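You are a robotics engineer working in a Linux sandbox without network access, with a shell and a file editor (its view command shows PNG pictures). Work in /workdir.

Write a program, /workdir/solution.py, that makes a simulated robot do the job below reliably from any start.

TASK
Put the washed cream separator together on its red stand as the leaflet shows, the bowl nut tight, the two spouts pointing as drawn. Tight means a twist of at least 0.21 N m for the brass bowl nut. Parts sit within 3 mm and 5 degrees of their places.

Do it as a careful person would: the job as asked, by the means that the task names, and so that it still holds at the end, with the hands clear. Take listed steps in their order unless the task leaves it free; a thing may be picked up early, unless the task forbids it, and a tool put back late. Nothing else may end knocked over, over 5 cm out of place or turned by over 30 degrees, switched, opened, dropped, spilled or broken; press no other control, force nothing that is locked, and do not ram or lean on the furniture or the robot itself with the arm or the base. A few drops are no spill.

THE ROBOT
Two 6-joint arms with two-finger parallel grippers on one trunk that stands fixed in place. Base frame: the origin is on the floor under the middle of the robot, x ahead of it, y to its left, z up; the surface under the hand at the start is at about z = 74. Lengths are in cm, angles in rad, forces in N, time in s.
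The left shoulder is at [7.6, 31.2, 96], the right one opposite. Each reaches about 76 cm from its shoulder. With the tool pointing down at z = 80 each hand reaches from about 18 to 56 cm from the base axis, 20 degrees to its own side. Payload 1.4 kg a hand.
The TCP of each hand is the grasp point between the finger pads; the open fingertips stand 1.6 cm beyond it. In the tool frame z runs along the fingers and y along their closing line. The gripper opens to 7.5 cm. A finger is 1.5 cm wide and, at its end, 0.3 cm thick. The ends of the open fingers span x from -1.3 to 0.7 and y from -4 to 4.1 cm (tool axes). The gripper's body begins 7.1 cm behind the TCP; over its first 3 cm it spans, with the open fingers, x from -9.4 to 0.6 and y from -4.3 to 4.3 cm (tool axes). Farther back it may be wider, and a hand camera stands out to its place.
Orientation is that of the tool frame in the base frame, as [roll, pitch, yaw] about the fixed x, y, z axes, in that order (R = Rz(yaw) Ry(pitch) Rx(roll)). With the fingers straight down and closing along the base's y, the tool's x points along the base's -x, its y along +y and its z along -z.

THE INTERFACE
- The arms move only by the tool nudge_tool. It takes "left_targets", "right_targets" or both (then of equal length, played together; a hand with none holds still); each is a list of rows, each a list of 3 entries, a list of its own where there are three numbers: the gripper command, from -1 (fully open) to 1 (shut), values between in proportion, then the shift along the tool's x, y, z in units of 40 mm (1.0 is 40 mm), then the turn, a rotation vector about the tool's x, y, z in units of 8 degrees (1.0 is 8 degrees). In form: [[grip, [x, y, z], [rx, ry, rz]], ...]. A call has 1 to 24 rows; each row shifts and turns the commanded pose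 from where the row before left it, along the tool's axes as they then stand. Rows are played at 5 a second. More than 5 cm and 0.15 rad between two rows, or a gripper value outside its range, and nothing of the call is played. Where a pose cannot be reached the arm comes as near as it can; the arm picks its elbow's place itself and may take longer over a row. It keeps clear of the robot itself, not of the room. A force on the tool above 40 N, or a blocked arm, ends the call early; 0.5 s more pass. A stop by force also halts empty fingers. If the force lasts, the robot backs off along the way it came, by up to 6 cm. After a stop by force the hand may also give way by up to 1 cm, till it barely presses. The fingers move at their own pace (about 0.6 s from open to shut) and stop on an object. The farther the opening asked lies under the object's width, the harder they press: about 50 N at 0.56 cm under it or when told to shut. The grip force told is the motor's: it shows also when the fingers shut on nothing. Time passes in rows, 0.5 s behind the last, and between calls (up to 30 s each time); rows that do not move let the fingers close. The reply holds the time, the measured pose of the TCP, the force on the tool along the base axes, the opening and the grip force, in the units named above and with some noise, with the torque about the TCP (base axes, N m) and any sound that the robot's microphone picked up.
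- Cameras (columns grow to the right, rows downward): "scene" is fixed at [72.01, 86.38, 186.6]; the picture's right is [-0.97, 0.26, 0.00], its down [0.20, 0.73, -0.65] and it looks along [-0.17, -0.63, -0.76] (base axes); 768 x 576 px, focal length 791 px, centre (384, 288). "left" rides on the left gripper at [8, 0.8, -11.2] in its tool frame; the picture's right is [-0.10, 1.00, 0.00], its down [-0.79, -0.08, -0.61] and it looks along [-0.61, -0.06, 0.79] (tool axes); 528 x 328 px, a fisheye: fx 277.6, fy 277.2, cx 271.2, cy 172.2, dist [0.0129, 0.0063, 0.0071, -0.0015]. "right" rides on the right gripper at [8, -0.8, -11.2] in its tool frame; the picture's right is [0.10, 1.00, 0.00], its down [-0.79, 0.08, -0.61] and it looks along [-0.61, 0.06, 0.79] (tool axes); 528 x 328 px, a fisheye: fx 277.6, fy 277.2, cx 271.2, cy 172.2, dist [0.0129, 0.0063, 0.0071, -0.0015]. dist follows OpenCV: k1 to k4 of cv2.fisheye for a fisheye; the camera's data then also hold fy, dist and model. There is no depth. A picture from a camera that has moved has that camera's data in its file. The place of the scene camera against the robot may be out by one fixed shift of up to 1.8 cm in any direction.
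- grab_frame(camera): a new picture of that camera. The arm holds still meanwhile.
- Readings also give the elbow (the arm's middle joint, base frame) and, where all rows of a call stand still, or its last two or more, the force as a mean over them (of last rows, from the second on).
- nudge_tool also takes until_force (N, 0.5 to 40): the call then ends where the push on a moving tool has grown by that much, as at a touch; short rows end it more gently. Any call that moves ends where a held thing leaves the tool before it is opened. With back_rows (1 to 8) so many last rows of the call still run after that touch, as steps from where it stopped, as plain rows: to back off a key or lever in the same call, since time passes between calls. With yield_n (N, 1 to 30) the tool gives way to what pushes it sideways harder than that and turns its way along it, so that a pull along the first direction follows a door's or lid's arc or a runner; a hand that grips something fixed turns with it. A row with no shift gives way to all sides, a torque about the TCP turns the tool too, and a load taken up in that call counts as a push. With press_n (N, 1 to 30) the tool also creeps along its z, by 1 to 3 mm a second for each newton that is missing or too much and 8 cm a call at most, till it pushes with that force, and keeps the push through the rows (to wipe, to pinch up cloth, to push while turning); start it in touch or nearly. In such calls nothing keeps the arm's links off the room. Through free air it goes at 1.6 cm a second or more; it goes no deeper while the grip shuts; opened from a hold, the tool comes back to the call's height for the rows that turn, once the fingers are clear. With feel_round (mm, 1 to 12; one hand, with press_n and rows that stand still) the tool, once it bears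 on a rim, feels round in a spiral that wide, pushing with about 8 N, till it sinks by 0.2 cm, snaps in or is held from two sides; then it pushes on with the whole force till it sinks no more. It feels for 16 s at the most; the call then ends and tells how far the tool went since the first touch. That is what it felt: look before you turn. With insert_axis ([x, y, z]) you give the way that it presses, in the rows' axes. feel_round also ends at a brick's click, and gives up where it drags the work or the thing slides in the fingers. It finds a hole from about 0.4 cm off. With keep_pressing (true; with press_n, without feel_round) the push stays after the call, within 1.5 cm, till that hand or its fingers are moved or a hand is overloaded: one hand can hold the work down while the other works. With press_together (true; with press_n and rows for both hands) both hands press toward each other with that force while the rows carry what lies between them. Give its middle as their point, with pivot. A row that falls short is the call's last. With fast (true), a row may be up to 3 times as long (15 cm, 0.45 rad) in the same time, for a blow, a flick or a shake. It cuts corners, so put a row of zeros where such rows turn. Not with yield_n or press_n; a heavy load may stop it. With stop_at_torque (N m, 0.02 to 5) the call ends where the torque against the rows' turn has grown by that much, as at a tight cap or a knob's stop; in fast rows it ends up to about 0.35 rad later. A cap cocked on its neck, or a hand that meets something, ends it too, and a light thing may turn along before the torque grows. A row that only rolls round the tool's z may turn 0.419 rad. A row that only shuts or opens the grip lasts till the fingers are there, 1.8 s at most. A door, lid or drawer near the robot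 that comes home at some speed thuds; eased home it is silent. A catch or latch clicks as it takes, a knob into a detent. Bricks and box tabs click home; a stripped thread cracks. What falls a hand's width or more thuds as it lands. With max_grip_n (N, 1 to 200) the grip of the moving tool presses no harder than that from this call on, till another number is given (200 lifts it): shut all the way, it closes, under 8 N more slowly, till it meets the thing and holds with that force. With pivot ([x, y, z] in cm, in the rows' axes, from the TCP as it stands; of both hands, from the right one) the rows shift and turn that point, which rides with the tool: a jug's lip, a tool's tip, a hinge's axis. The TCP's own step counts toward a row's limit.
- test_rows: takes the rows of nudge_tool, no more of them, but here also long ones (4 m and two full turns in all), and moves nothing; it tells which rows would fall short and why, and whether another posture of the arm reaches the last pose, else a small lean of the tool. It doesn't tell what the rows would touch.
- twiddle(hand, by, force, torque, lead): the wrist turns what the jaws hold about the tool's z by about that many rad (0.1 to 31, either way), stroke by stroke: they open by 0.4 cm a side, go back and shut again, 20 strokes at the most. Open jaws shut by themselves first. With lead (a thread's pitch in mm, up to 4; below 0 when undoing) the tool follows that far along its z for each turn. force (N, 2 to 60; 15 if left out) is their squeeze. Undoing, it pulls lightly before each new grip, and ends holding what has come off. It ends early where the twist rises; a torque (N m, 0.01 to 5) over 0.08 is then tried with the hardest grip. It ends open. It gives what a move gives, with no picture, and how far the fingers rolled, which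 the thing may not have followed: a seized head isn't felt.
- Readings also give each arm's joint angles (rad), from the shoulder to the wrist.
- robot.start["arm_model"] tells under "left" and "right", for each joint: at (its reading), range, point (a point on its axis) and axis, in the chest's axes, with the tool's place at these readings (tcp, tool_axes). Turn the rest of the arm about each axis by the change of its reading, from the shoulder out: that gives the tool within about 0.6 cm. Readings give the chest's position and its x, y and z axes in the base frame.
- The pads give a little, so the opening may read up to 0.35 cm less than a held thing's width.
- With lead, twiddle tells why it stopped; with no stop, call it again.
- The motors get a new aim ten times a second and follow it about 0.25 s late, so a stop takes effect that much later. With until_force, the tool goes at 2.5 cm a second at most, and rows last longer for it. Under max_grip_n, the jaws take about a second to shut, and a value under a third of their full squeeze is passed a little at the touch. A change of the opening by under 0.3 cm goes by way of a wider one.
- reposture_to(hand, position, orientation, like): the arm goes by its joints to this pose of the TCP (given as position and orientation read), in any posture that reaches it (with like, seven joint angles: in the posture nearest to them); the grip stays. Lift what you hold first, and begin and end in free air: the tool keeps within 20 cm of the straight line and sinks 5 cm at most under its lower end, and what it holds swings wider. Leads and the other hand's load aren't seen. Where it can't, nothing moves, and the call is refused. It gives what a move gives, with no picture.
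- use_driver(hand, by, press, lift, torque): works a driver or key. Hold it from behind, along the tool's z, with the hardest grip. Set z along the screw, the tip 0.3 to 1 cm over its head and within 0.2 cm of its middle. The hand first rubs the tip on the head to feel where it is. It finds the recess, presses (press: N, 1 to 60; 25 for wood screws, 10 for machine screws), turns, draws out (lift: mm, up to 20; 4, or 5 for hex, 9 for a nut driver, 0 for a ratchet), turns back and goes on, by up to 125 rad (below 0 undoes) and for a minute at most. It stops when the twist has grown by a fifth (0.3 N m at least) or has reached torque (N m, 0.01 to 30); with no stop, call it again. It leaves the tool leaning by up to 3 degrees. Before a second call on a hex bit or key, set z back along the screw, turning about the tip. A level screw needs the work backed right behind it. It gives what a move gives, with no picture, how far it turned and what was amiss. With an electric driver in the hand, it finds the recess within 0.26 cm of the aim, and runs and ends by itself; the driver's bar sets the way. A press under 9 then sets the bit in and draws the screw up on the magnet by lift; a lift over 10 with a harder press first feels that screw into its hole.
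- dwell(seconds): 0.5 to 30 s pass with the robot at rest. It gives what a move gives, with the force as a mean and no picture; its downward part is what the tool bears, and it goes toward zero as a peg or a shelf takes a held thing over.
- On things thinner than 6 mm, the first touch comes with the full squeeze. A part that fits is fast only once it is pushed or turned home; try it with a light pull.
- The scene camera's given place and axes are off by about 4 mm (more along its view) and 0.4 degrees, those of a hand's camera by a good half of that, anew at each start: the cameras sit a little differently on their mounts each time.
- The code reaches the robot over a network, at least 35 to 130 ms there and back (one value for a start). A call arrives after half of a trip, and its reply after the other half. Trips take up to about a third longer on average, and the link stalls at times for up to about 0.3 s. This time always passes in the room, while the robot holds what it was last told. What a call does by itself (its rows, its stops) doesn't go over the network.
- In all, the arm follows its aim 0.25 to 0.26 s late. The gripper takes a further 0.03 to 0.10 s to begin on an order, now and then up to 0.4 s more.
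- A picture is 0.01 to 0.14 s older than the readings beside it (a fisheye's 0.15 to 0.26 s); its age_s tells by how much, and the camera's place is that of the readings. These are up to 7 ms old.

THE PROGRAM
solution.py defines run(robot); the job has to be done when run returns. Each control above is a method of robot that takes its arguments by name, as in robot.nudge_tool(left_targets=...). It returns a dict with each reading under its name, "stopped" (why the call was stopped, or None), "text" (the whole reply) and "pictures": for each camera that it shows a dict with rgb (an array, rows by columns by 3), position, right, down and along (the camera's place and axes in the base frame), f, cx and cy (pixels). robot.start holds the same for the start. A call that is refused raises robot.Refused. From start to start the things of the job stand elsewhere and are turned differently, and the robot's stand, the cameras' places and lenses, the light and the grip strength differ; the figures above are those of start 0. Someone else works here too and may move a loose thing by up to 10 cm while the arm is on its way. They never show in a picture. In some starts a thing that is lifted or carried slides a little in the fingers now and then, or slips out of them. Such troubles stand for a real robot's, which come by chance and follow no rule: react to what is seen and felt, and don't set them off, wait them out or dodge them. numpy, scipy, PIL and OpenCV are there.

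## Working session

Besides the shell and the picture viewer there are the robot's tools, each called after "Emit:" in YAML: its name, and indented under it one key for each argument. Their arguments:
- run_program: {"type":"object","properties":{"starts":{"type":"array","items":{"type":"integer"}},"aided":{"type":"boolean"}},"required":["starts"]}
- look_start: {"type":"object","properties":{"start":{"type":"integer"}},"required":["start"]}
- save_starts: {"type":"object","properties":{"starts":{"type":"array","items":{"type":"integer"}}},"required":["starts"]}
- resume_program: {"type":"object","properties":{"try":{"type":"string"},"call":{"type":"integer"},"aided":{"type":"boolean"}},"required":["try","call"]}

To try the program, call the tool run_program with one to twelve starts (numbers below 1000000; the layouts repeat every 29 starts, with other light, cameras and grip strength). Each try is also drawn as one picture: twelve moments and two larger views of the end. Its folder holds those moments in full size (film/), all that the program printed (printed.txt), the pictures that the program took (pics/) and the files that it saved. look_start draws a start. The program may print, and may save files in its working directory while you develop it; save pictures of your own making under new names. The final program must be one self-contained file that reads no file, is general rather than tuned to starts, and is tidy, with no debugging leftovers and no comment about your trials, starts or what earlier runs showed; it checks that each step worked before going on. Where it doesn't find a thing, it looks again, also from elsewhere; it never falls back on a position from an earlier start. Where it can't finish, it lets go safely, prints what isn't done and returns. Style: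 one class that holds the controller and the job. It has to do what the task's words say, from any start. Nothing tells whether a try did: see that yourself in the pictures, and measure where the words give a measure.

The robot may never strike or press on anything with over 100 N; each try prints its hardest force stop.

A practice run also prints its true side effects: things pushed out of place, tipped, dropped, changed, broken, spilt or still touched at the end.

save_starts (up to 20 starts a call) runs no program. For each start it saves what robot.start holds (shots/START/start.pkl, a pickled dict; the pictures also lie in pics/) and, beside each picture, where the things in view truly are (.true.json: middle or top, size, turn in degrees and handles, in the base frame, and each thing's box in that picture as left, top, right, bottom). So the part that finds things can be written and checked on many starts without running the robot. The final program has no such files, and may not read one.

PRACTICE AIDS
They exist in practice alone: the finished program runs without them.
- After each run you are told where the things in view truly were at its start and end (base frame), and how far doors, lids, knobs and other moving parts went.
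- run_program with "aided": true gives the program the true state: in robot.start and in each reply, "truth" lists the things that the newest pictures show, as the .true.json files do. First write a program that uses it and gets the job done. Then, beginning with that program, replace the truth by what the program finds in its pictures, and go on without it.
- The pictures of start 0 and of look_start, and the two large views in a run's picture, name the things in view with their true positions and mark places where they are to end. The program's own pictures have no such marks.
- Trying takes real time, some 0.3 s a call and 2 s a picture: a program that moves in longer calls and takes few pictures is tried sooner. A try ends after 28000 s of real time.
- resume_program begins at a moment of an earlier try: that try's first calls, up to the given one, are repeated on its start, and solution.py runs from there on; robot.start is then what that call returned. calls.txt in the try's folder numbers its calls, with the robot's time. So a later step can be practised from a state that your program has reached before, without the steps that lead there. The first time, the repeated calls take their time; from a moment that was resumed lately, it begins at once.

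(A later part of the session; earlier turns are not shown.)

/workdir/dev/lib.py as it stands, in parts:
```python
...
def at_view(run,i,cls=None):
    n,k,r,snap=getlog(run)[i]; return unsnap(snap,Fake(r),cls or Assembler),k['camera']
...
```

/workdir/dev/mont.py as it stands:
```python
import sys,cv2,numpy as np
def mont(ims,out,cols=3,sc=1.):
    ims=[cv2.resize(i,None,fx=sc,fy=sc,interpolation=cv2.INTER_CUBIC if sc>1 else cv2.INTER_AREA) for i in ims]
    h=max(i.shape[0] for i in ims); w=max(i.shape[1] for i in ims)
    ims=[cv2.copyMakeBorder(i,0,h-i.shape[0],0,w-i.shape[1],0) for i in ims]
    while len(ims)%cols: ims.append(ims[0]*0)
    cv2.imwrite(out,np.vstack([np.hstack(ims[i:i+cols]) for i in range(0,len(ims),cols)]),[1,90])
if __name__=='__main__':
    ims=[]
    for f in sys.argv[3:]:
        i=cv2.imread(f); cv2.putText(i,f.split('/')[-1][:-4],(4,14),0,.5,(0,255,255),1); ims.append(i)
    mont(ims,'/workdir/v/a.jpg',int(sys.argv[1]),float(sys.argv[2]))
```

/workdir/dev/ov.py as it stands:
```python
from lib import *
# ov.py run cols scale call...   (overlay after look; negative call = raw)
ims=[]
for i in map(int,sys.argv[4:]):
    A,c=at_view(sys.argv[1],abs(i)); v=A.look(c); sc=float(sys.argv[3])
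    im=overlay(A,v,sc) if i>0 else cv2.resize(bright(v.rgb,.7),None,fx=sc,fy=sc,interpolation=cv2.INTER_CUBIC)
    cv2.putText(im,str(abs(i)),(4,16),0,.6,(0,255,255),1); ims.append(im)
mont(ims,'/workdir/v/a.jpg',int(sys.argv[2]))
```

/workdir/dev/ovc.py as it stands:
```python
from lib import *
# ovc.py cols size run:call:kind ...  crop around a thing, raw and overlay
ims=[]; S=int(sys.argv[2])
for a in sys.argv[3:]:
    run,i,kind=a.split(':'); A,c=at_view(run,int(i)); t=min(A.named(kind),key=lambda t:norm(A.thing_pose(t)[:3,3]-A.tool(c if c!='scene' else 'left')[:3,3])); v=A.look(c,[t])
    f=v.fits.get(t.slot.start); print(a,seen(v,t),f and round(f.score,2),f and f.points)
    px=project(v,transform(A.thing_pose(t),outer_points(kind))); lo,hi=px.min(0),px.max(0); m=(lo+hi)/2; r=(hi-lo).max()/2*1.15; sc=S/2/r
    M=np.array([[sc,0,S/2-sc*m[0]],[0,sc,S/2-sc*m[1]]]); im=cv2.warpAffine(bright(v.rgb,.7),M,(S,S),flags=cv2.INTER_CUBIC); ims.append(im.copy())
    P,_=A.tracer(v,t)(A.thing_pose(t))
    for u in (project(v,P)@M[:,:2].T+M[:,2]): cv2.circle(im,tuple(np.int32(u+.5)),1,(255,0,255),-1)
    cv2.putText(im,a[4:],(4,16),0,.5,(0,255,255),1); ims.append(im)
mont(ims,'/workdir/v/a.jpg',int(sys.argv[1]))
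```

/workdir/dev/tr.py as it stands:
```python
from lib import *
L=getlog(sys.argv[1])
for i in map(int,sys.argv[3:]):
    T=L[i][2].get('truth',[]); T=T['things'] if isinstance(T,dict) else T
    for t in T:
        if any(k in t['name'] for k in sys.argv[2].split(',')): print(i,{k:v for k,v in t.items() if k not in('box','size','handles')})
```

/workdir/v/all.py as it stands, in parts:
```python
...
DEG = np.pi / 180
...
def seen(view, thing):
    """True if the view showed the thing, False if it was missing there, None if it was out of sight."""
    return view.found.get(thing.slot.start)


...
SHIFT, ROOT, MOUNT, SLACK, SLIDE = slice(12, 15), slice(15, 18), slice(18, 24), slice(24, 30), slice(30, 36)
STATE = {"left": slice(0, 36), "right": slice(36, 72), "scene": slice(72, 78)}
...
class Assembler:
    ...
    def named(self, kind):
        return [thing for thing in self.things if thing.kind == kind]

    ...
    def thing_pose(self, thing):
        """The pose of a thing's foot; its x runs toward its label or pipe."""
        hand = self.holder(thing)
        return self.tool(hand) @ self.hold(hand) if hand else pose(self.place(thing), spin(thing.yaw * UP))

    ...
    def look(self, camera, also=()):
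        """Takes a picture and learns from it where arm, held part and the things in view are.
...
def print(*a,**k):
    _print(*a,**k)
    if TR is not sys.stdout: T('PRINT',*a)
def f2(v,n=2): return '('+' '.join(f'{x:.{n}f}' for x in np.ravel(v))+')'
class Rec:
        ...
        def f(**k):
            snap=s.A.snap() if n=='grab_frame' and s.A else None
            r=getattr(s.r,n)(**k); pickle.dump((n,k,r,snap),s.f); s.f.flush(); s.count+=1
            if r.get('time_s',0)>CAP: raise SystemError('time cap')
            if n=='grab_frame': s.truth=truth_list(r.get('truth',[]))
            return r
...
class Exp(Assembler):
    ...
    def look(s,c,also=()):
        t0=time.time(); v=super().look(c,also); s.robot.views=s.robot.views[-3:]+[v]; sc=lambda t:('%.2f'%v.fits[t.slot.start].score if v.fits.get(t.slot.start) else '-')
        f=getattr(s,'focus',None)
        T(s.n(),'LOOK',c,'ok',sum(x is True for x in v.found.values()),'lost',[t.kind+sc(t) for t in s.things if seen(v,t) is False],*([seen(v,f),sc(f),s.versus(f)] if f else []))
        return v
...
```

```bash
cd /workdir; sed -n '82,183p' runs/027_start13/trace.txt | grep -v "route risk" | cut -c1-200
```

```text
STEP ring t 112
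PLAN ring left cost 0.12 tilt 45 askew -1 floor 0.1 (-0.8 -0.0 1.5) 0.8s
46   l travel (43.5 9.3 79.3) miss (-0.01 0.09 -0.31) (-0.0 0.1 0.2) F(-0 -0 2) Tz-0.04/-0.04 w7.5 g0.1 
47 LOOK left ok 9 lost [] True 0.68 ring(44.21 8.91 75.40) TRUE(-0.31 -0.31 0.00) tilt0
48   l pick (43.5 9.3 77.7) miss (0.01 -0.03 0.11) (-0.1 -0.1 -0.1) F(0 0 3) Tz-0.03/-0.03 w7.5 g0.0 
49   l pick (43.5 9.3 76.9) miss (0.02 -0.02 -0.02) (-0.1 -0.1 -0.1) F(-1 0 2) Tz-0.02/-0.01 w7.5 g0.1 
50   l shut F(-2 1 1) Tz0.02/-0.05 w6.42 g13.8 
51   l pick (43.6 9.3 79.4) miss (0.11 -0.00 0.27) (-0.1 -0.1 0.1) F(1 0 -3) Tz0.01/-0.01 w6.42 g13.3 
52 LOOK left ok 8 lost [] True 0.55 ring(44.15 8.90 77.83) lean0.8 TRUE(-0.15 -0.30 -0.13) tilt1
53   l travel (57.6 8.5 93.9) miss (0.03 0.02 -0.19) (0.2 -0.1 0.2) F(0 -0 2) Tz-0.02/-0.03 w6.42 g13.7 
54 LOOK left ok 5 lost [] True 0.65 ring(58.25 8.22 92.88) lean0.4 TRUE(-0.15 -0.42 -0.08) tilt0
55   l lower (57.5 8.6 92.4) miss (0.05 0.03 -0.08) (-0.1 0.1 0.0) F(-1 0 2) Tz-0.04/-0.01 w6.42 g13.7 
56 LOOK left ok 6 lost [] True 0.64 ring(58.26 8.36 91.11) lean0.3 TRUE(-0.16 -0.26 -0.01) tilt0
57   l settle (57.5 8.5 92.2) miss (-0.09 -0.02 0.07) (-0.1 0.2 -0.2) F(-6 2 -1) Tz0.01/-0.04 w6.42 g14.0 
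58   l settle (57.5 8.5 92.2) miss (-0.14 -0.07 -0.08) (-0.0 0.1 -0.2) F(-1 0 -1) Tz-0.02/-0.01 w6.42 g13.4 
59   l settle (57.5 8.5 92.2) miss (-0.06 0.00 -0.03) (-0.1 -0.0 -0.1) F(2 -1 0) Tz0.0/-0.04 w6.42 g13.8 
60   l lower (57.5 8.5 84.8) miss (0.25 -0.08 0.07) (-0.1 -0.2 -0.0) F(1 -0 1) Tz0.02/-0.02 w6.42 g13.8 
61   l settle (57.5 8.5 84.6) miss (-0.04 0.04 -0.07) (0.0 0.0 -0.1) F(-5 3 1) Tz0.0/-0.01 w6.42 g13.8 
62   l lower (57.5 8.5 84.2) miss (0.08 0.03 -0.03) (-0.0 -0.2 0.1) F(-1 0 3) Tz0.03/-0.02 w6.42 g13.9 
63   l lower (57.5 8.5 83.8) miss (-0.08 0.03 -0.20) (0.1 0.2 -0.1) F(-1 1 8) Tz0.01/0.02 w6.42 g13.6 
65   l lower (57.5 8.5 83.8) miss (-0.13 0.08 -0.19) (0.6 0.5 0.1) F(-8 4 4) Tz-0.03/-0.02 w6.42 g13.4 
66 LOOK left ok 7 lost [] True 0.51 ring(58.31 8.36 82.83) lean3.1 TRUE(-0.01 -0.46 -0.23) tilt3
67   l lower (57.6 8.5 84.1) miss (-0.01 0.05 -0.18) (-0.2 -0.0 -0.2) F(4 -1 1) Tz0.03/-0.01 w6.42 g13.4 
68   l lower (57.6 8.5 84.1) miss (-0.07 -0.09 -0.06) (0.1 0.3 -0.3) F(3 -1 2) Tz0.05/-0.03 w6.42 g12.8 
69   l lower (57.6 8.5 83.7) miss (-0.03 -0.01 -0.35) (0.1 0.2 -0.2) F(-4 1 6) Tz0.06/-0.02 w6.42 g13.4 
72   l lower (57.6 8.5 83.7) miss (-0.14 0.03 -0.36) (0.3 0.2 -0.0) F(-3 1 6) Tz0.06/-0.02 w6.42 g13.3 
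73 LOOK left ok 7 lost [] True 0.63 ring(58.17 8.34 82.91) lean4.2 TRUE(0.23 -0.54 -0.41) tilt4
LOWER ring False (0, 0)
74   l put (57.7 8.5 93.8) miss (-0.05 -0.05 0.14) (0.0 -0.3 -0.1) F(1 -1 -2) Tz-0.01/0.0 w6.42 g13.3 
75   l travel (57.8 8.4 93.7) miss (0.03 -0.06 0.10) (0.2 -0.8 -0.2) F(5 -1 0) Tz0.0/-0.01 w6.42 g13.7 
76 LOOK left ok 5 lost [] True 0.63 ring(58.09 8.34 92.37) lean1.1 TRUE(0.31 -0.54 -0.17) tilt1
77   l lower (57.9 8.4 92.2) miss (0.08 -0.01 -0.40) (0.2 0.3 -0.1) F(-1 1 2) Tz-0.03/-0.04 w6.42 g14.0 
78 LOOK left ok 4 lost [] True 0.63 ring(58.21 8.34 91.55) lean0.3 TRUE(0.39 -0.54 -0.15) tilt1
79   l settle (58.0 8.4 92.1) miss (0.02 0.07 0.07) (0.1 0.4 -0.1) F(-1 1 1) Tz0.02/-0.02 w6.42 g13.3 
80   l settle (58.0 8.4 92.1) miss (-0.13 -0.01 -0.03) (-0.0 0.1 -0.2) F(-4 2 -1) Tz-0.02/0.02 w6.42 g13.4 
81   l settle (58.0 8.4 92.1) miss (-0.12 -0.02 -0.05) (-0.1 0.3 0.2) F(1 -1 -0) Tz0.0/0.01 w6.42 g13.6 
82   l settle (58.0 8.4 92.1) miss (0.05 -0.03 0.12) (-0.3 -0.2 0.1) F(-3 2 -0) Tz-0.02/0.0 w6.42 g12.8 
83   l lower (58.0 8.4 84.6) miss (0.08 -0.14 -0.13) (-0.1 -0.3 0.2) F(-0 -0 2) Tz0.0/0.0 w6.42 g13.6 
84   l settle (58.0 8.4 84.5) miss (0.02 0.04 0.15) (0.0 -0.3 -0.0) F(-2 1 2) Tz0.01/-0.02 w6.42 g13.4 
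85   l settle (58.0 8.4 84.5) miss (-0.06 -0.00 0.08) (0.2 0.1 -0.1) F(0 0 1) Tz0.01/-0.03 w6.42 g14.2 
86   l settle (58.0 8.4 84.5) miss (0.04 -0.02 0.17) (0.2 0.0 -0.1) F(4 -3 0) Tz0.02/0.0 w6.42 g14.1 
87   l settle (58.0 8.4 84.5) miss (0.05 0.09 -0.02) (0.2 0.3 0.0) F(-0 0 -2) Tz-0.03/-0.01 w6.42 g13.9 
88   l lower (58.0 8.4 84.0) miss (-0.13 0.11 -0.40) (0.1 0.2 -0.1) F(-1 0 1) Tz0.05/0.0 w6.42 g14.1 
89   l lower (58.0 8.4 83.6) miss (-0.15 0.06 -0.55) (0.0 0.1 -0.1) F(-3 0 4) Tz0.01/-0.01 w6.42 g13.1 
91   l lower (58.0 8.4 83.6) miss (-0.33 0.29 -0.56) (0.4 1.0 0.1) F(-4 1 0) Tz0.0/0.03 w6.42 g13.1 
92 LOOK left ok 7 lost [] True 0.62 ring(58.59 7.94 83.07) lean0.2 TRUE(0.41 -0.54 -0.07) tilt0
LOWER ring False (0, 0)
93   l put (58.3 8.1 93.7) miss (-0.09 -0.07 0.02) (0.0 -0.1 -0.1) F(0 -1 -2) Tz0.04/0.01 w6.42 g13.6 
94   l travel (58.2 8.4 93.7) miss (0.08 -0.10 0.06) (0.1 -0.3 -0.1) F(5 -2 0) Tz0.01/-0.05 w6.42 g13.8 
95 LOOK left ok 4 lost [] True 0.70 ring(58.32 8.23 92.47) lean0.5 TRUE(0.48 -0.53 -0.07) tilt0
96   l lower (58.2 8.4 92.2) miss (0.03 0.09 -0.32) (0.3 0.0 -0.1) F(-0 -0 2) Tz0.0/0.01 w6.42 g13.6 
97 LOOK left ok 4 lost [] True 0.69 ring(58.47 8.15 91.48) lean0.4 TRUE(0.43 -0.55 -0.08) tilt1
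98   l settle (58.2 8.4 92.1) miss (-0.03 -0.04 -0.09) (0.1 0.1 0.0) F(-0 -0 2) Tz0.0/0.02 w6.42 g13.4 
99   l lower (58.2 8.4 84.6) miss (-0.03 0.00 0.05) (0.0 0.1 0.1) F(-0 -0 2) Tz0.02/0.0 w6.42 g13.5 
100   l lower (58.2 8.4 84.0) miss (-0.16 0.07 -0.14) (0.1 0.5 -0.0) F(-3 3 3) Tz-0.08/0.01 w6.42 g14.1 
101   l lower (58.2 8.4 83.6) miss (-0.20 0.12 -0.45) (0.2 0.8 -0.0) F(-3 2 5) Tz-0.04/-0.06 w6.42 g13.7 
103   l lower (58.2 8.4 83.6) miss (-0.45 0.17 -0.46) (0.5 1.4 0.0) F(-3 2 2) Tz-0.02/-0.01 w6.42 g13.1 
104 LOOK left ok 7 lost [] True 0.74 ring(58.84 8.24 83.02) lean0.7 TRUE(0.66 -0.64 -0.02) tilt0
LOWER ring False (0.15, 0)
105   l put (58.7 8.3 93.7) miss (-0.01 -0.15 0.12) (0.2 0.2 -0.2) F(-0 0 -3) Tz0.0/-0.02 w6.42 g13.4 
106   l travel (58.1 8.3 93.7) miss (0.08 -0.22 0.23) (-0.3 -0.5 -0.1) F(5 -2 -1) Tz-0.02/0.0 w6.42 g13.8 
107 LOOK left ok 4 lost [] True 0.77 ring(58.16 8.61 92.29) lean0.8 TRUE(0.64 -0.61 -0.09) tilt1
108   l lower (58.1 8.3 92.2) miss (0.06 0.11 -0.51) (0.2 0.3 0.2) F(0 0 2) Tz-0.06/0.02 w6.42 g13.3 
109 LOOK left ok 4 lost [] True 0.78 ring(58.17 8.16 91.65) lean0.4 TRUE(0.63 -0.66 -0.05) tilt1
110   l settle (58.1 8.2 92.0) miss (0.03 -0.04 -0.10) (0.2 0.4 0.0) F(-1 1 2) Tz-0.02/0.0 w6.42 g14.1 
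111   l settle (58.1 8.2 92.0) miss (-0.18 0.10 0.09) (0.3 0.1 -0.2) F(-4 2 0) Tz0.0/0.01 w6.42 g13.8 
112   l settle (58.1 8.2 92.0) miss (-0.06 0.02 0.22) (0.1 -0.1 -0.1) F(3 -1 -1) Tz-0.04/-0.02 w6.42 g13.0 
113   l settle (58.1 8.2 92.0) miss (-0.00 -0.07 0.07) (-0.0 -0.2 -0.3) F(1 -1 -2) Tz0.01/0.01 w6.42 g13.5 
114   l lower (58.1 8.2 84.6) miss (0.11 -0.02 -0.33) (-0.0 -0.2 -0.0) F(0 0 2) Tz-0.06/-0.02 w6.42 g13.5 
115   l settle (58.1 8.2 84.4) miss (0.03 -0.02 0.09) (0.0 -0.1 -0.0) F(-2 1 1) Tz0.04/0.01 w6.42 g13.7 
116   l lower (58.1 8.2 84.0) miss (-0.05 0.08 -0.12) (0.1 0.2 -0.0) F(-3 1 2) Tz-0.03/-0.03 w6.42 g13.9 
117   l lower (58.1 8.2 83.6) miss (-0.25 0.06 -0.46) (0.3 0.9 -0.0) F(-1 -0 5) Tz0.03/-0.02 w6.42 g13.6 
119   l lower (58.1 8.2 83.6) miss (-0.49 0.14 -0.45) (0.4 1.7 0.1) F(-4 2 2) Tz0.0/-0.03 w6.42 g13.3 
120 LOOK left ok 7 lost [] True 0.61 ring(58.78 7.97 82.97) lean0.3 TRUE(0.52 -0.67 0.03) tilt0
LOWER ring False (-0.15, 0)
121   l put (58.6 8.0 93.7) miss (0.05 -0.10 0.05) (-0.0 0.0 -0.1) F(0 0 -3) Tz0.0/-0.02 w6.42 g13.4 
122   l travel (58.1 8.4 93.7) miss (0.08 -0.01 0.08) (-0.0 -0.3 -0.4) F(4 -3 -1) Tz-0.01/-0.01 w6.42 g13.1 
123 LOOK left ok 4 lost [] True 0.78 ring(58.16 8.39 92.44) lean0.5 TRUE(0.64 -0.69 -0.04) tilt1
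124   l lower (58.1 8.4 92.2) miss (0.04 -0.06 -0.36) (0.3 0.1 -0.1) F(-1 -0 1) Tz0.03/0.01 w6.42 g13.3 
125 LOOK left ok 4 lost [] True 0.77 ring(58.35 8.50 91.51) lean0.4 TRUE(0.55 -0.80 -0.01) tilt0
126   l settle (58.1 8.3 92.1) miss (-0.08 -0.05 -0.08) (0.2 0.3 -0.1) F(-5 3 -0) Tz0.08/-0.01 w6.42 g13.8 
127   l settle (58.1 8.3 92.1) miss (-0.06 0.00 -0.07) (0.2 0.2 -0.0) F(0 -0 1) Tz0.01/0.02 w6.42 g13.2 
128   l settle (58.1 8.3 92.1) miss (0.06 0.08 0.07) (0.0 0.1 -0.0) F(-0 1 2) Tz0.0/-0.02 w6.42 g14.0 
129   l settle (58.1 8.3 92.1) miss (-0.03 -0.03 -0.03) (0.0 -0.1 0.2) F(-4 2 -1) Tz0.05/-0.02 w6.42 g13.7 
130   l lower (58.1 8.3 84.6) miss (0.13 0.05 0.16) (-0.2 -0.6 0.2) F(1 1 1) Tz0.0/0.0 w6.42 g13.2 
131   l settle (58.1 8.3 84.5) miss (-0.00 0.01 -0.06) (-0.0 0.4 -0.1) F(-0 -0 3) Tz-0.05/-0.02 w6.42 g13.5 
132   l lower (58.1 8.3 84.0) miss (-0.14 -0.03 -0.11) (-0.0 0.2 -0.1) F(-4 2 2) Tz0.05/-0.03 w6.42 g13.7 
133   l lower (58.1 8.3 83.6) miss (-0.20 0.13 -0.41) (0.3 0.9 0.0) F(-4 2 4) Tz-0.05/-0.02 w6.42 g13.2 
135   l lower (58.1 8.3 83.6) miss (-0.36 0.18 -0.44) (0.5 1.4 0.0) F(-3 1 2) Tz-0.03/0.01 w6.42 g13.8 
136 LOOK left ok 7 lost [] True 0.50 ring(58.86 8.22 82.89) lean1.2 TRUE(0.54 -0.62 0.11) tilt0
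LOWER ring True (0, 0.15)
137   l open F(-0 1 1) Tz0.01/-0.02 w7.51 g0.0 
138 LOOK left ok 7 lost [] True 0.33 ring(58.33 8.20 82.57) TRUE(1.27 -0.70 -1.17) tilt16
MISFIT ring 0.48 (0.00 -0.08 -0.07) lean (1.4) ring(58.33 8.20 82.57) TRUE(1.27 -0.70 -1.17) tilt16
139   l withdraw (58.2 8.4 93.3) miss (0.06 0.06 0.40) (-0.3 -0.5 -0.0) F(-1 -0 -3) Tz0.0/0.01 w7.51 g0.1 
CK 1 139
```

```bash
cd /workdir; sed -n '1131,1183p' runs/027_start12/trace.txt | grep "LOOK\|lower\|open" | cut -c1-200; sed -n '93,144p' runs/027_start12/trace.txt | grep -v "route risk" | cut -c1-260
```

```text
942 LOOK left ok 4 lost [] True 0.54 plug(50.67 19.92 75.58) TRUE(0.03 0.18 -0.18) tilt0
948 LOOK left ok 5 lost [] True 0.61 plug(50.33 20.07 78.90) lean1.2 TRUE(0.17 0.03 -0.30) tilt1
949 LOOK scene ok 5 lost [] None - plug(50.33 20.07 78.90) lean1.2 TRUE(0.17 0.03 -0.30) tilt1
951 LOOK left ok 1 lost [] True 0.60 plug(57.50 7.90 104.63) lean1.4 TRUE(0.30 0.40 -0.03) tilt2
952 LOOK scene ok 5 lost [] None - plug(57.50 7.90 104.63) lean1.4 TRUE(0.30 0.40 -0.03) tilt2
953   l lower (57.7 7.9 111.4) miss (-0.04 0.02 -0.07) (0.1 -0.0 0.3) F(-1 0 -0) Tz-0.01/-0.02 w2.07 g23.0 
954 LOOK left ok 2 lost [] True 0.59 plug(57.87 7.87 102.56) lean0.3 TRUE(0.43 0.23 -0.16) tilt1
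955 LOOK scene ok 5 lost [] None - plug(57.87 7.88 102.56) lean0.3 TRUE(0.43 0.22 -0.16) tilt1
960   l lower (57.7 7.9 105.9) miss (-0.16 0.13 -0.16) (0.2 -0.0 0.2) F(1 -1 2) Tz0.02/0.04 w2.07 g23.3 
961 LOOK left ok 2 lost [] True 0.56 plug(57.95 7.62 96.92) lean0.8 TRUE(0.45 0.18 -0.12) tilt1
962 LOOK scene ok 5 lost [] None - plug(57.94 7.63 96.92) lean0.8 TRUE(0.46 0.17 -0.12) tilt1
965   l lower (57.9 7.8 104.1) miss (-0.49 0.16 -1.10) (0.7 2.1 -0.1) F(-1 0 5) Tz0.01/0.01 w2.06 g23.7 
966   l lower (57.9 7.8 103.7) miss (-0.61 0.25 -1.45) (0.9 2.6 -0.1) F(-2 1 7) Tz0.01/0.0 w2.06 g22.4 
968   l lower (57.9 7.8 103.7) miss (-0.37 0.20 -0.28) (0.1 0.9 -0.0) F(-0 0 -1) Tz-0.02/-0.01 w2.06 g22.7 
969 LOOK left ok 2 lost [] True 0.45 plug(54.29 9.91 95.74) lean28.6 TRUE(3.91 -1.91 -1.04) tilt8
970 LOOK scene ok 5 lost [] None - plug(54.24 9.91 95.74) lean28.6 TRUE(3.96 -1.91 -1.04) tilt8
971   l lower (57.8 7.8 105.2) miss (0.29 0.02 -0.97) (0.6 0.4 0.5) F(1 0 2) Tz-0.01/-0.02 w2.06 g22.5 
972   l lower (57.8 7.8 104.4) miss (0.05 0.25 -0.81) (0.8 1.2 0.6) F(-2 0 4) Tz-0.08/0.01 w2.06 g23.2 
973   l lower (57.8 7.8 104.0) miss (-0.05 0.30 -1.11) (1.2 2.0 0.6) F(1 0 2) Tz-0.07/0.01 w2.06 g22.6 
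976   l lower (57.8 7.8 104.0) miss (0.05 0.11 -0.22) (0.6 0.4 0.2) F(-0 0 -0) Tz0.01/-0.01 w2.06 g22.6 
977 LOOK left ok 1 lost ['plug-'] False - plug(57.64 7.73 94.79) lean0.7 TRUE(0.96 -0.43 0.31) tilt10
978 LOOK scene ok 4 lost [] None - plug(57.67 7.74 94.78) lean0.7 TRUE(0.93 -0.44 0.32) tilt10
980   l open F(-1 -1 -1) Tz0.01/0.01 w3.98 g0.1 
981 LOOK left ok 1 lost [] None - plug(57.74 7.93 94.40) TRUE(-0.94 1.07 -0.20) tilt109
982 LOOK scene ok 4 lost [] None - plug(57.74 7.93 94.40) TRUE(-0.94 1.07 -0.20) tilt109
985 LOOK left ok 1 lost ['plug0.15'] False 0.15 plug(57.74 7.95 94.40) TRUE(-0.94 1.05 -0.20) tilt109
986 LOOK scene ok 5 lost [] True 0.30 plug(57.71 7.89 94.53) TRUE(-0.91 1.11 -0.33) tilt109
STEP ring t 116
PLAN ring left cost 0.12 tilt 45 askew -2 floor 0.1 (-0.8 -0.0 1.5) 0.8s
54   l travel (42.2 10.6 79.3) miss (0.09 -0.12 -0.08) (-0.1 -0.1 -0.0) F(1 0 2) Tz0.02/0.0 w7.46 g0.0 
55 LOOK left ok 11 lost [] True 0.62 ring(42.92 10.08 75.40) TRUE(0.78 -0.08 -0.00) tilt0
56   l pick (42.3 10.5 77.7) miss (0.14 0.07 0.07) (-0.2 -0.1 0.2) F(-2 1 3) Tz-0.04/-0.02 w7.46 g0.0 
57   l settle (42.3 10.5 77.7) miss (-0.02 -0.05 0.13) (-0.1 -0.1 -0.1) F(-3 1 3) Tz-0.03/0.02 w7.46 g0.1 
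58   l pick (42.3 10.5 76.9) miss (-0.03 0.00 -0.13) (0.1 -0.0 -0.0) F(-0 1 1) Tz-0.04/0.0 w7.46 g0.1 
59   l shut F(-1 1 3) Tz0.04/0.02 w6.37 g12.8 
60   l pick (42.3 10.4 79.5) miss (-0.04 0.05 0.17) (0.0 0.1 0.1) F(-0 -1 -2) Tz-0.02/0.01 w6.37 g13.3 
61 LOOK left ok 10 lost [] True 0.56 ring(43.10 9.84 77.72) lean0.1 TRUE(0.80 -0.14 -0.02) tilt0
PRINT Trying again: the ring has slipped out of the fingers.
63   l open F(0 -1 2) Tz0.01/0.01 w7.47 g0.0 
64   l recover (42.3 10.2 90.7) miss (-0.09 0.00 0.20) (0.0 0.0 -0.0) F(0 0 -2) Tz0.03/0.02 w7.47 g0.1 
65   l travel (17.0 53.6 100.0) miss (0.08 0.10 0.03) (-0.3 -0.0 -0.1) F(-2 -2 -2) Tz0.0/-0.02 w7.47 g0.1 
66 LOOK scene ok 18 lost [] None - ring(57.24 7.99 82.66) TRUE(-13.44 1.81 -7.26) tilt0
67   l travel (39.8 11.7 95.7) miss (-0.03 0.07 -0.19) (-0.0 0.1 -0.2) F(-4 2 -2) Tz0.01/-0.03 w7.47 g0.0 
68 LOOK left ok 12 lost [] None - ring(57.26 7.98 82.61) TRUE(-13.46 1.82 -7.21) tilt0
PLAN ring left cost 0.14 tilt 45 askew -1 floor 0.1 (-0.8 -0.0 1.5) 0.8s
69   l travel (42.3 10.2 79.3) miss (-0.00 -0.11 0.16) (-0.3 -0.1 -0.3) F(0 0 2) Tz0.0/0.02 w7.47 g0.0 
70 LOOK left ok 10 lost [] True 0.61 ring(43.06 9.86 75.41) TRUE(0.74 -0.06 -0.01) tilt0
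71   l pick (42.4 10.2 77.8) miss (0.04 -0.02 0.03) (0.0 0.2 0.0) F(-1 -0 3) Tz-0.01/0.01 w7.47 g0.0 
72   l pick (42.4 10.2 76.9) miss (0.01 0.01 -0.07) (-0.0 0.1 0.0) F(0 0 2) Tz0.06/-0.01 w7.47 g0.1 
73   l shut F(-0 0 -0) Tz-0.02/-0.02 w6.38 g12.0 
74   l pick (42.4 10.1 79.5) miss (-0.00 -0.04 0.05) (-0.0 -0.0 -0.0) F(-0 0 -3) Tz0.02/-0.02 w6.38 g12.0 
75 LOOK left ok 10 lost [] True 0.56 ring(43.03 9.85 77.86) lean0.1 TRUE(0.77 -0.15 -0.06) tilt0
76   l travel (56.6 8.3 94.2) miss (-0.16 -0.02 -0.04) (-0.1 -0.3 -0.0) F(0 0 1) Tz0.03/0.03 w6.38 g11.9 
77 LOOK left ok 6 lost [] True 0.65 ring(57.48 7.89 92.72) lean0.1 TRUE(0.72 0.01 -0.02) tilt0
78   l lower (56.6 8.3 92.7) miss (0.14 -0.08 0.19) (-0.0 -0.3 0.1) F(2 -2 0) Tz0.03/-0.04 w6.38 g11.7 
79 LOOK left ok 6 lost [] True 0.66 ring(57.14 8.06 90.88) lean0.3 TRUE(0.76 0.04 -0.08) tilt0
80   l settle (56.7 8.2 92.5) miss (0.11 -0.05 0.13) (0.0 -0.1 0.1) F(-3 2 -1) Tz0.01/-0.01 w6.38 g11.3 
81   l settle (56.7 8.2 92.5) miss (-0.09 0.09 -0.22) (0.1 0.5 -0.0) F(2 -0 0) Tz0.0/-0.04 w6.38 g11.5 
82   l settle (56.7 8.2 92.5) miss (-0.02 0.07 -0.02) (-0.0 0.2 -0.0) F(-4 2 -0) Tz-0.02/-0.03 w6.38 g12.0 
83   l settle (56.7 8.2 92.5) miss (-0.04 0.03 -0.01) (-0.0 0.2 -0.0) F(-3 1 -0) Tz-0.02/0.01 w6.38 g12.1 
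PRINT Trying again: the ring has slipped out of the fingers.
85   l open F(0 -1 -1) Tz-0.01/-0.02 w7.43 g0.0 
86   l recover (56.6 8.3 90.3) miss (-0.05 -0.01 -0.06) (0.0 0.1 -0.1) F(-2 1 -2) Tz-0.01/0.0 w7.43 g0.1 
88   l travel (17.0 53.6 100.0) miss (-0.18 0.02 0.04) (0.2 0.6 -0.1) F(-0 -2 -2) Tz0.01/-0.01 w7.43 g0.0 
89 LOOK scene ok 18 lost [] None - ring(57.34 7.95 82.60) TRUE(0.66 0.15 0.00) tilt2
90   l travel (46.9 11.8 93.1) miss (0.18 -0.11 -0.26) (0.1 0.0 -0.2) F(1 -0 1) Tz0.03/0.01 w7.43 g0.2 
91 LOOK left ok 10 lost [] None - ring(57.36 7.94 82.60) TRUE(0.64 0.16 0.00) tilt2
92   l travel (51.7 10.0 93.2) miss (0.14 -0.17 -0.09) (-0.0 0.0 -0.2) F(4 -2 1) Tz0.06/0.0 w7.43 g0.0 
93 LOOK left ok 9 lost [] True 0.34 ring(57.33 7.96 82.44) TRUE(0.67 0.14 0.16) tilt2
MISFIT ring 0.36 (0.03 0.02 -0.18) lean (1.1) ring(57.33 7.96 82.44) TRUE(0.67 0.14 0.16) tilt2
```

```bash
cd /workdir/dev; cat > r4.py <<'E'
from lib import *
run=sys.argv[1]; kind=sys.argv[2]
for i in map(int,sys.argv[3:]):
    A,c=at_view(run,i); v=A.look(c); tr=A.robot.truth; out=f'{i} {c} '
    for k in ('stand','base',kind):
        t=A.named(k)[0]; F=A.thing_pose(t); x=[q for q in tr if q[0]==k]; f=v.fits.get(t.slot.start)
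        out+=f"{k} {f2(F[:3,3])} "+(f"err {f2(F[:3,3]-x[0][1])} " if x else '')+(f'sc {f.score:.2f} n{f.points} sur{f.surprise:.0f} | ' if f else '- | ')
    if c!='scene': e=A.state[STATE[c]]; out+='slide '+f2(e[SLIDE][:3])+f2(e[SLIDE][3:]/DEG,1)+' slack '+f2(e[SLACK][:3])+f2(e[SLACK][3:]/DEG,1)+' mount '+f2(e[MOUNT][:3])
    print(out, [t.kind for t in A.things if seen(v,t)])
E
python r4.py 027_start13 ring 47 52 54 56 66 73 76 78 92 95 104 107 136; python tr.py 027_start13 "bowl base,ring" 56 66 73 76 92 104 136 138| grep -v rest | cut -c1-150; python ov.py 027_start13 2 1.5 56 66 73 76 92 104
```

```text
47 left stand (58.32 8.30 74.03) sc 0.57 n309 sur2 | base (58.32 8.30 81.81) err (0.32 0.30 0.01) - | ring (44.21 8.91 75.40) err (0.31 0.31 -0.00) sc 0.68 n342 sur0 | slide (0.19 0.04 0.00)(-0.2 0.0 0.3) slack (0.02 0.01 0.02)(0.2 -0.1 0.0) mount (-0.07 0.14 0.20) ['stand', 'chamber', 'yellow spout', 'ring', 'silver disc', 'holder', 'plug', 'tank', 'hood']
52 left stand (58.31 8.30 74.04) sc 0.52 n246 sur6 | base (58.31 8.30 81.82) err (0.31 0.30 0.02) - | ring (44.15 8.90 77.83) err (0.15 0.30 0.13) sc 0.55 n330 sur2 | slide (-0.18 0.02 -0.21)(0.2 0.6 -0.3) slack (0.00 0.01 -0.01)(0.2 -0.1 0.0) mount (-0.06 0.13 0.20) ['stand', 'chamber', 'yellow spout', 'ring', 'silver disc', 'holder', 'plug', 'hood']
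54 left stand (58.29 8.33 74.04) - | base (58.27 8.32 81.77) err (0.27 0.32 -0.03) sc 0.62 n132 sur1 | ring (58.25 8.22 92.88) err (0.15 0.42 0.08) sc 0.65 n333 sur0 | slide (-0.19 0.04 -0.19)(0.1 0.4 -0.3) slack (-0.03 -0.06 0.06)(0.0 -0.0 -0.1) mount (-0.07 0.14 0.20) ['float', 'chamber', 'ring', 'tank', 'base']
56 left stand (58.30 8.34 74.05) sc 0.47 n42 sur8 | base (58.26 8.27 81.69) err (0.26 0.27 -0.11) sc 0.56 n179 sur7 | ring (58.26 8.36 91.11) err (0.16 0.26 0.01) sc 0.64 n327 sur0 | slide (-0.22 0.05 -0.18)(0.1 0.3 -0.3) slack (-0.03 -0.01 -0.01)(-0.0 -0.1 0.0) mount (-0.06 0.14 0.20) ['stand', 'float', 'chamber', 'ring', 'tank', 'base']
66 left stand (58.31 8.33 74.04) sc 0.40 n309 sur16 | base (58.28 8.29 81.76) err (0.18 0.29 -0.04) sc 0.72 n279 sur4 | ring (58.31 8.36 82.83) err (0.01 0.46 0.23) sc 0.51 n266 sur3 | slide (-0.21 0.06 -0.23)(0.1 3.9 -0.5) slack (-0.00 0.09 0.11)(0.0 -0.1 0.1) mount (-0.06 0.14 0.20) ['stand', 'chamber', 'nut', 'ring', 'tank', 'hood', 'base']
73 left stand (58.32 8.32 74.04) sc 0.44 n310 sur7 | base (58.30 8.29 81.77) err (0.20 0.39 -0.03) sc 0.69 n274 sur2 | ring (58.17 8.34 82.91) err (-0.23 0.54 0.41) sc 0.63 n270 sur8 | slide (-0.18 0.05 -0.42)(0.3 8.4 -0.8) slack (0.02 0.11 0.11)(0.0 -0.1 0.1) mount (-0.06 0.14 0.20) ['stand', 'chamber', 'nut', 'ring', 'tank', 'hood', 'base']
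76 left stand (58.32 8.30 74.04) - | base (58.31 8.27 81.77) err (0.31 0.37 -0.03) sc 0.59 n114 sur2 | ring (58.09 8.34 92.37) err (-0.31 0.54 0.17) sc 0.63 n308 sur1 | slide (-0.12 0.02 -0.52)(0.3 8.7 -0.7) slack (-0.02 0.10 -0.01)(0.1 -0.0 0.0) mount (-0.06 0.14 0.20) ['float', 'chamber', 'ring', 'tank', 'base']
78 left stand (58.34 8.31 74.04) - | base (58.33 8.26 81.77) err (0.33 0.36 -0.03) sc 0.55 n150 sur4 | ring (58.21 8.34 91.55) err (-0.39 0.54 0.15) sc 0.63 n305 sur0 | slide (-0.08 0.00 -0.58)(0.3 8.8 -0.7) slack (0.02 0.14 0.04)(0.0 -0.0 0.1) mount (-0.07 0.14 0.20) ['chamber', 'ring', 'tank', 'base']
92 left stand (58.34 8.30 74.04) sc 0.45 n322 sur6 | base (58.35 8.27 81.77) err (0.25 0.27 -0.03) sc 0.62 n320 sur4 | ring (58.59 7.94 83.07) err (-0.41 0.54 0.07) sc 0.62 n275 sur0 | slide (-0.10 0.01 -0.61)(0.4 9.9 -0.8) slack (-0.02 0.09 0.02)(0.0 -0.0 0.0) mount (-0.06 0.14 0.20) ['stand', 'chamber', 'nut', 'ring', 'tank', 'hood', 'base']
95 left stand (58.33 8.29 74.04) - | base (58.35 8.26 81.77) err (0.25 0.26 -0.03) sc 0.67 n77 sur2 | ring (58.32 8.23 92.47) err (-0.48 0.53 0.07) sc 0.70 n296 sur0 | slide (-0.10 0.00 -0.62)(0.4 10.0 -0.9) slack (-0.08 -0.01 -0.04)(0.0 0.1 -0.0) mount (-0.07 0.14 0.20) ['chamber', 'ring', 'tank', 'base']
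104 left stand (58.34 8.29 74.04) sc 0.47 n339 sur7 | base (58.35 8.26 81.76) err (0.35 0.26 -0.04) sc 0.58 n334 sur0 | ring (58.84 8.24 83.02) err (-0.66 0.64 0.02) sc 0.74 n224 sur3 | slide (-0.01 -0.01 -0.76)(0.4 12.2 -0.6) slack (-0.00 0.05 0.06)(0.0 -0.0 0.0) mount (-0.07 0.14 0.20) ['stand', 'chamber', 'nut', 'ring', 'tank', 'hood', 'base']
107 left stand (58.35 8.27 74.04) - | base (58.37 8.24 81.76) err (0.37 0.24 -0.04) sc 0.68 n82 sur2 | ring (58.16 8.61 92.29) err (-0.64 0.61 0.09) sc 0.77 n239 sur0 | slide (-0.01 0.03 -0.79)(0.4 12.4 -0.7) slack (0.04 0.13 -0.02)(0.1 -0.0 0.1) mount (-0.07 0.13 0.20) ['chamber', 'ring', 'tank', 'base']
136 left stand (58.34 8.28 74.03) sc 0.40 n337 sur2 | base (58.35 8.24 81.77) err (0.35 0.24 -0.03) sc 0.59 n220 sur2 | ring (58.86 8.22 82.89) err (-0.54 0.62 -0.11) sc 0.50 n180 sur4 | slide (-0.13 0.10 -0.59)(0.6 17.1 -0.7) slack (0.01 0.05 -0.00)(0.0 -0.0 -0.0) mount (-0.07 0.14 0.20) ['stand', 'chamber', 'nut', 'ring', 'tank', 'hood', 'base']
56 {'name': 'bowl base', 'centre': [58.0, 8.0, 86.2], 'yaw': -10.0, 'tilt': 0, 'foot_top_z': [81.8, 90.6]}
56 {'name': 'black sealing ring', 'centre': [58.1, 8.1, 91.4], 'yaw': -78.0, 'tilt': 0, 'foot_top_z': [91.1, 91.7]}
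66 {'name': 'bowl base', 'centre': [58.1, 8.0, 86.2], 'yaw': -9.0, 'tilt': 0, 'foot_top_z': [81.8, 90.6]}
66 {'name': 'black sealing ring', 'centre': [58.3, 7.9, 83.0], 'yaw': -78.0, 'tilt': 3, 'foot_top_z': [82.6, 83.5]}
73 {'name': 'bowl base', 'centre': [58.1, 7.9, 86.2], 'yaw': -9.0, 'tilt': 0, 'foot_top_z': [81.8, 90.6]}
73 {'name': 'black sealing ring', 'centre': [58.4, 7.8, 83.1], 'yaw': -78.0, 'tilt': 4, 'foot_top_z': [82.5, 83.6]}
76 {'name': 'bowl base', 'centre': [58.0, 7.9, 86.2], 'yaw': -9.0, 'tilt': 0, 'foot_top_z': [81.8, 90.6]}
76 {'name': 'black sealing ring', 'centre': [58.4, 7.8, 92.5], 'yaw': -78.0, 'tilt': 1, 'foot_top_z': [92.2, 92.8]}
92 {'name': 'bowl base', 'centre': [58.1, 8.0, 86.2], 'yaw': -6.0, 'tilt': 0, 'foot_top_z': [81.8, 90.6]}
92 {'name': 'black sealing ring', 'centre': [59.0, 7.4, 83.3], 'yaw': -78.0, 'tilt': 0, 'foot_top_z': [83.0, 83.5]}
104 {'name': 'bowl base', 'centre': [58.0, 8.0, 86.2], 'yaw': 1.0, 'tilt': 0, 'foot_top_z': [81.8, 90.6]}
104 {'name': 'black sealing ring', 'centre': [59.5, 7.6, 83.2], 'yaw': -78.0, 'tilt': 0, 'foot_top_z': [83.0, 83.5]}
136 {'name': 'bowl base', 'centre': [58.0, 8.0, 86.2], 'yaw': 2.0, 'tilt': 0, 'foot_top_z': [81.8, 90.6]}
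136 {'name': 'black sealing ring', 'centre': [59.4, 7.6, 83.2], 'yaw': -78.0, 'tilt': 0, 'foot_top_z': [83.0, 83.5]}
138 {'name': 'bowl base', 'centre': [58.0, 8.0, 86.2], 'yaw': 2.0, 'tilt': 0, 'foot_top_z': [81.8, 90.6]}
138 {'name': 'black sealing ring', 'centre': [59.6, 7.5, 82.9], 'yaw': -79.0, 'tilt': 16, 'foot_top_z': [81.4, 84.3]}
```

View /workdir/v/a.jpg

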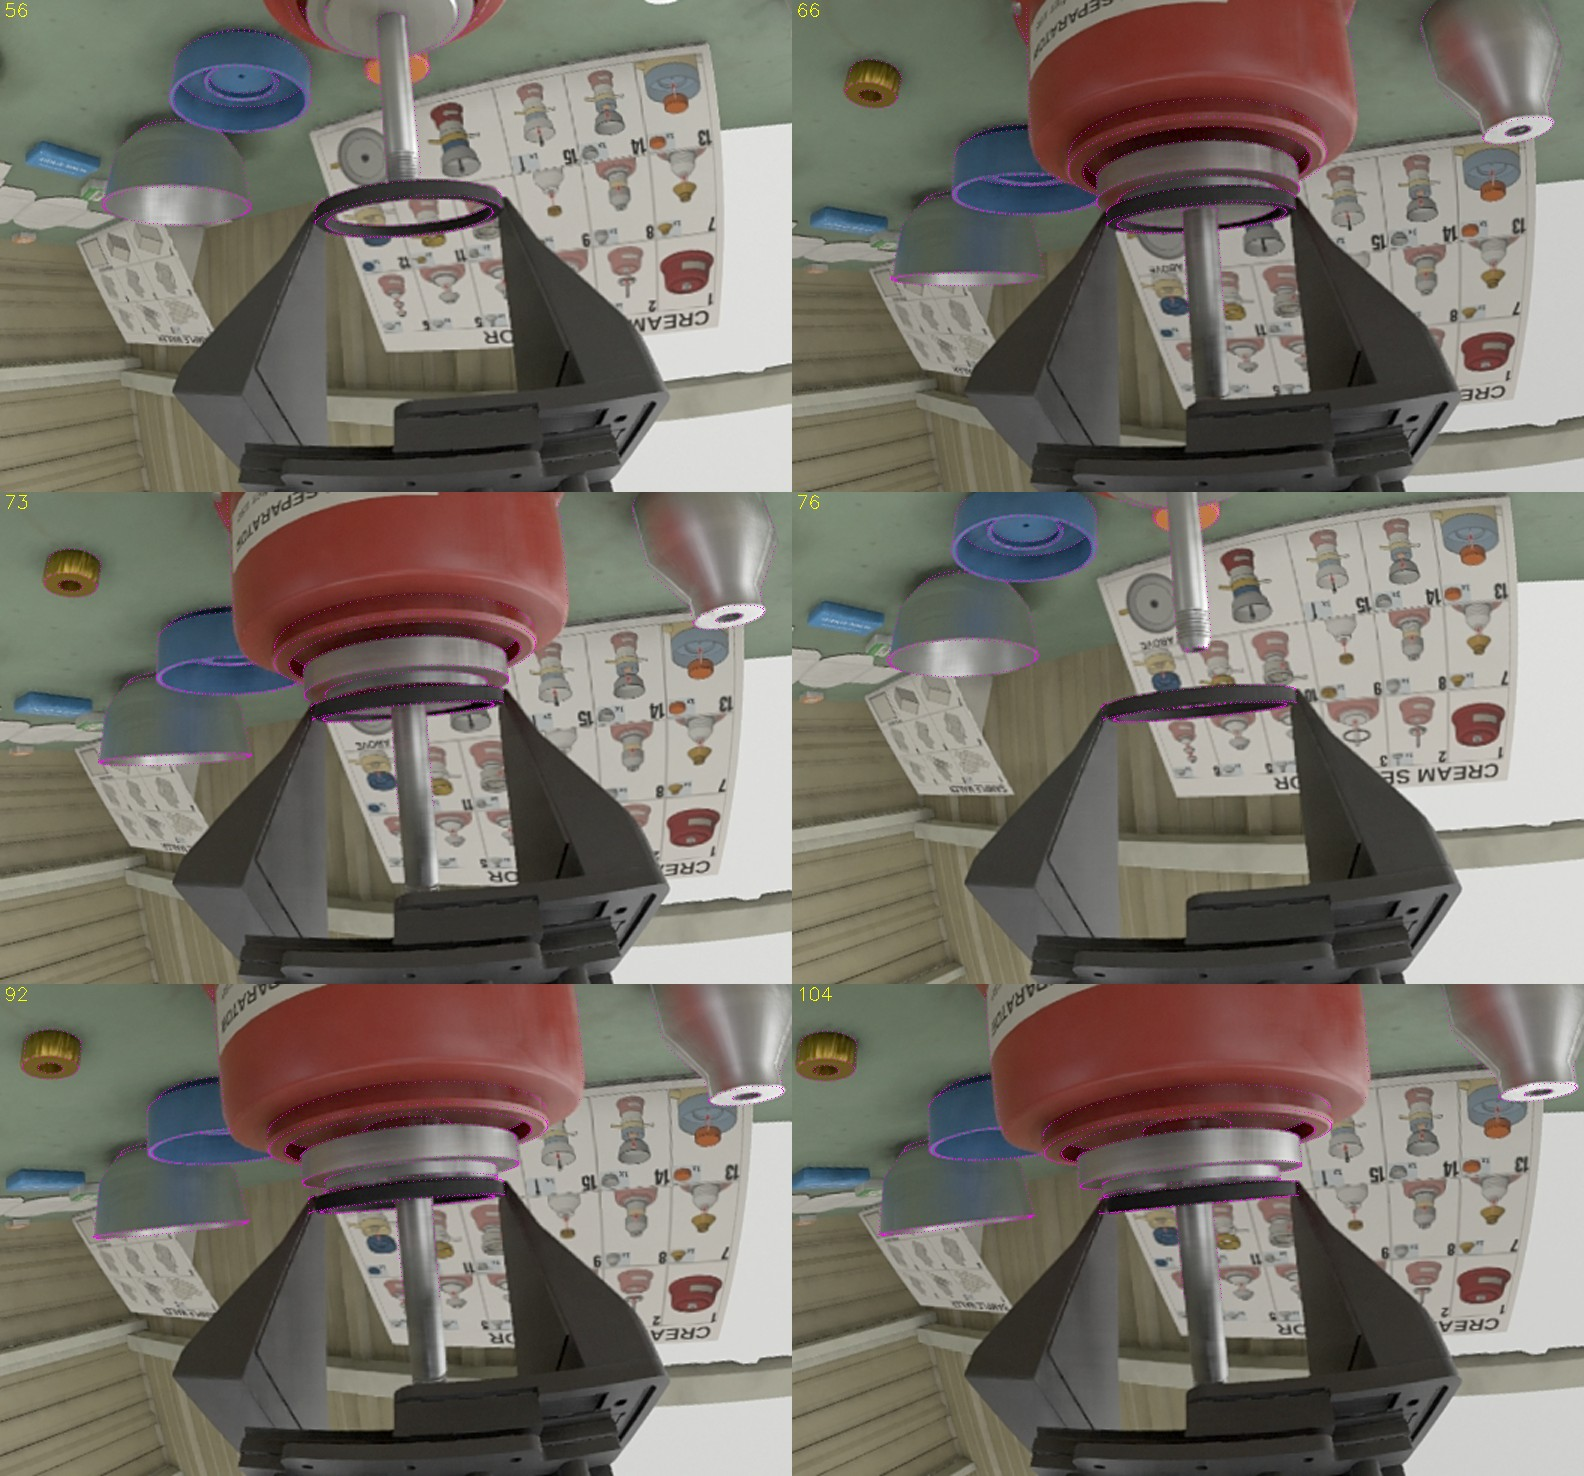

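```bash
cd /workdir/dev; python tr.py 027_start12 "tank" 961 969 977 981 | cut -c1-150; echo; python tr.py 027_start3 "tank" 694 702 708 | cut -c1-150; echo;  python tr.py 027_start28 "tank" 785 793 799 | cut -c1-150; python ovc.py 6 320 027_start12:942:plug 027_start12:954:plug 027_start12:961:plug 027_start12:969:plug 027_start12:977:plug 027_start3:693:plug 027_start3:708:plug 027_start28:785:plug 027_start28:793:plug
```

```text
961 {'name': 'milk tank', 'centre': [58.1, 8.1, 97.6], 'yaw': -26.0, 'tilt': 0, 'foot_top_z': [93.4, 101.9]}
961 {'name': 'black tank stopper', 'centre': [58.4, 7.8, 101.6], 'yaw': -107.0, 'tilt': 1, 'foot_top_z': [96.8, 106.4]}
969 {'name': 'milk tank', 'centre': [57.6, 8.2, 97.7], 'yaw': -27.0, 'tilt': 0, 'foot_top_z': [93.4, 101.9]}
969 {'name': 'black tank stopper', 'centre': [58.2, 8.0, 99.6], 'yaw': -106.0, 'tilt': 8, 'foot_top_z': [94.7, 104.5]}
977 {'name': 'milk tank', 'centre': [57.9, 8.2, 97.6], 'yaw': -26.0, 'tilt': 0, 'foot_top_z': [93.4, 101.9]}
977 {'name': 'black tank stopper', 'centre': [58.6, 7.3, 100.1], 'yaw': -109.0, 'tilt': 10, 'foot_top_z': [95.1, 105.0]}
981 {'name': 'milk tank', 'centre': [57.9, 8.2, 97.6], 'yaw': -26.0, 'tilt': 0, 'foot_top_z': [93.4, 101.9]}
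981 {'name': 'black tank stopper', 'centre': [56.8, 9.0, 96.9], 'yaw': -141.0, 'tilt': 109, 'foot_top_z': [94.2, 99.7]}

694 {'name': 'milk tank', 'centre': [53.1, 3.0, 97.6], 'yaw': -62.0, 'tilt': 0, 'foot_top_z': [93.4, 101.9]}
694 {'name': 'black tank stopper', 'centre': [52.4, 3.5, 101.3], 'yaw': -99.0, 'tilt': 2, 'foot_top_z': [96.5, 106.1]}
702 {'name': 'milk tank', 'centre': [52.7, 3.2, 97.6], 'yaw': -62.0, 'tilt': 0, 'foot_top_z': [93.4, 101.9]}
702 {'name': 'black tank stopper', 'centre': [52.6, 3.4, 99.2], 'yaw': -99.0, 'tilt': 3, 'foot_top_z': [94.4, 104.1]}
708 {'name': 'milk tank', 'centre': [53.1, 2.9, 97.6], 'yaw': -62.0, 'tilt': 0, 'foot_top_z': [93.4, 101.9]}
708 {'name': 'black tank stopper', 'centre': [53.4, 2.7, 99.2], 'yaw': -96.0, 'tilt': 6, 'foot_top_z': [94.3, 104.0]}

785 {'name': 'milk tank', 'centre': [58.0, 3.4, 97.6], 'yaw': 120.0, 'tilt': 0, 'foot_top_z': [93.4, 101.9]}
785 {'name': 'black tank stopper', 'centre': [57.6, 3.7, 101.2], 'yaw': -97.0, 'tilt': 2, 'foot_top_z': [96.4, 106.0]}
793 {'name': 'milk tank', 'centre': [57.9, 3.5, 97.6], 'yaw': 119.0, 'tilt': 0, 'foot_top_z': [93.4, 101.9]}
793 {'name': 'black tank stopper', 'centre': [57.7, 3.6, 99.2], 'yaw': -97.0, 'tilt': 5, 'foot_top_z': [94.4, 104.1]}
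799 {'name': 'milk tank', 'centre': [57.9, 3.5, 97.6], 'yaw': 119.0, 'tilt': 0, 'foot_top_z': [93.4, 101.9]}
799 {'name': 'black tank stopper', 'centre': [57.6, 3.6, 99.2], 'yaw': -97.0, 'tilt': 5, 'foot_top_z': [94.3, 104.0]}
027_start12:942:plug True 0.54 88
027_start12:954:plug True 0.59 114
027_start12:961:plug True 0.56 127
027_start12:969:plug True 0.45 93
027_start12:977:plug False None None
027_start3:693:plug True 0.61 100
027_start3:708:plug True 0.42 76
027_start28:785:plug True 0.61 94
027_start28:793:plug False None None
```

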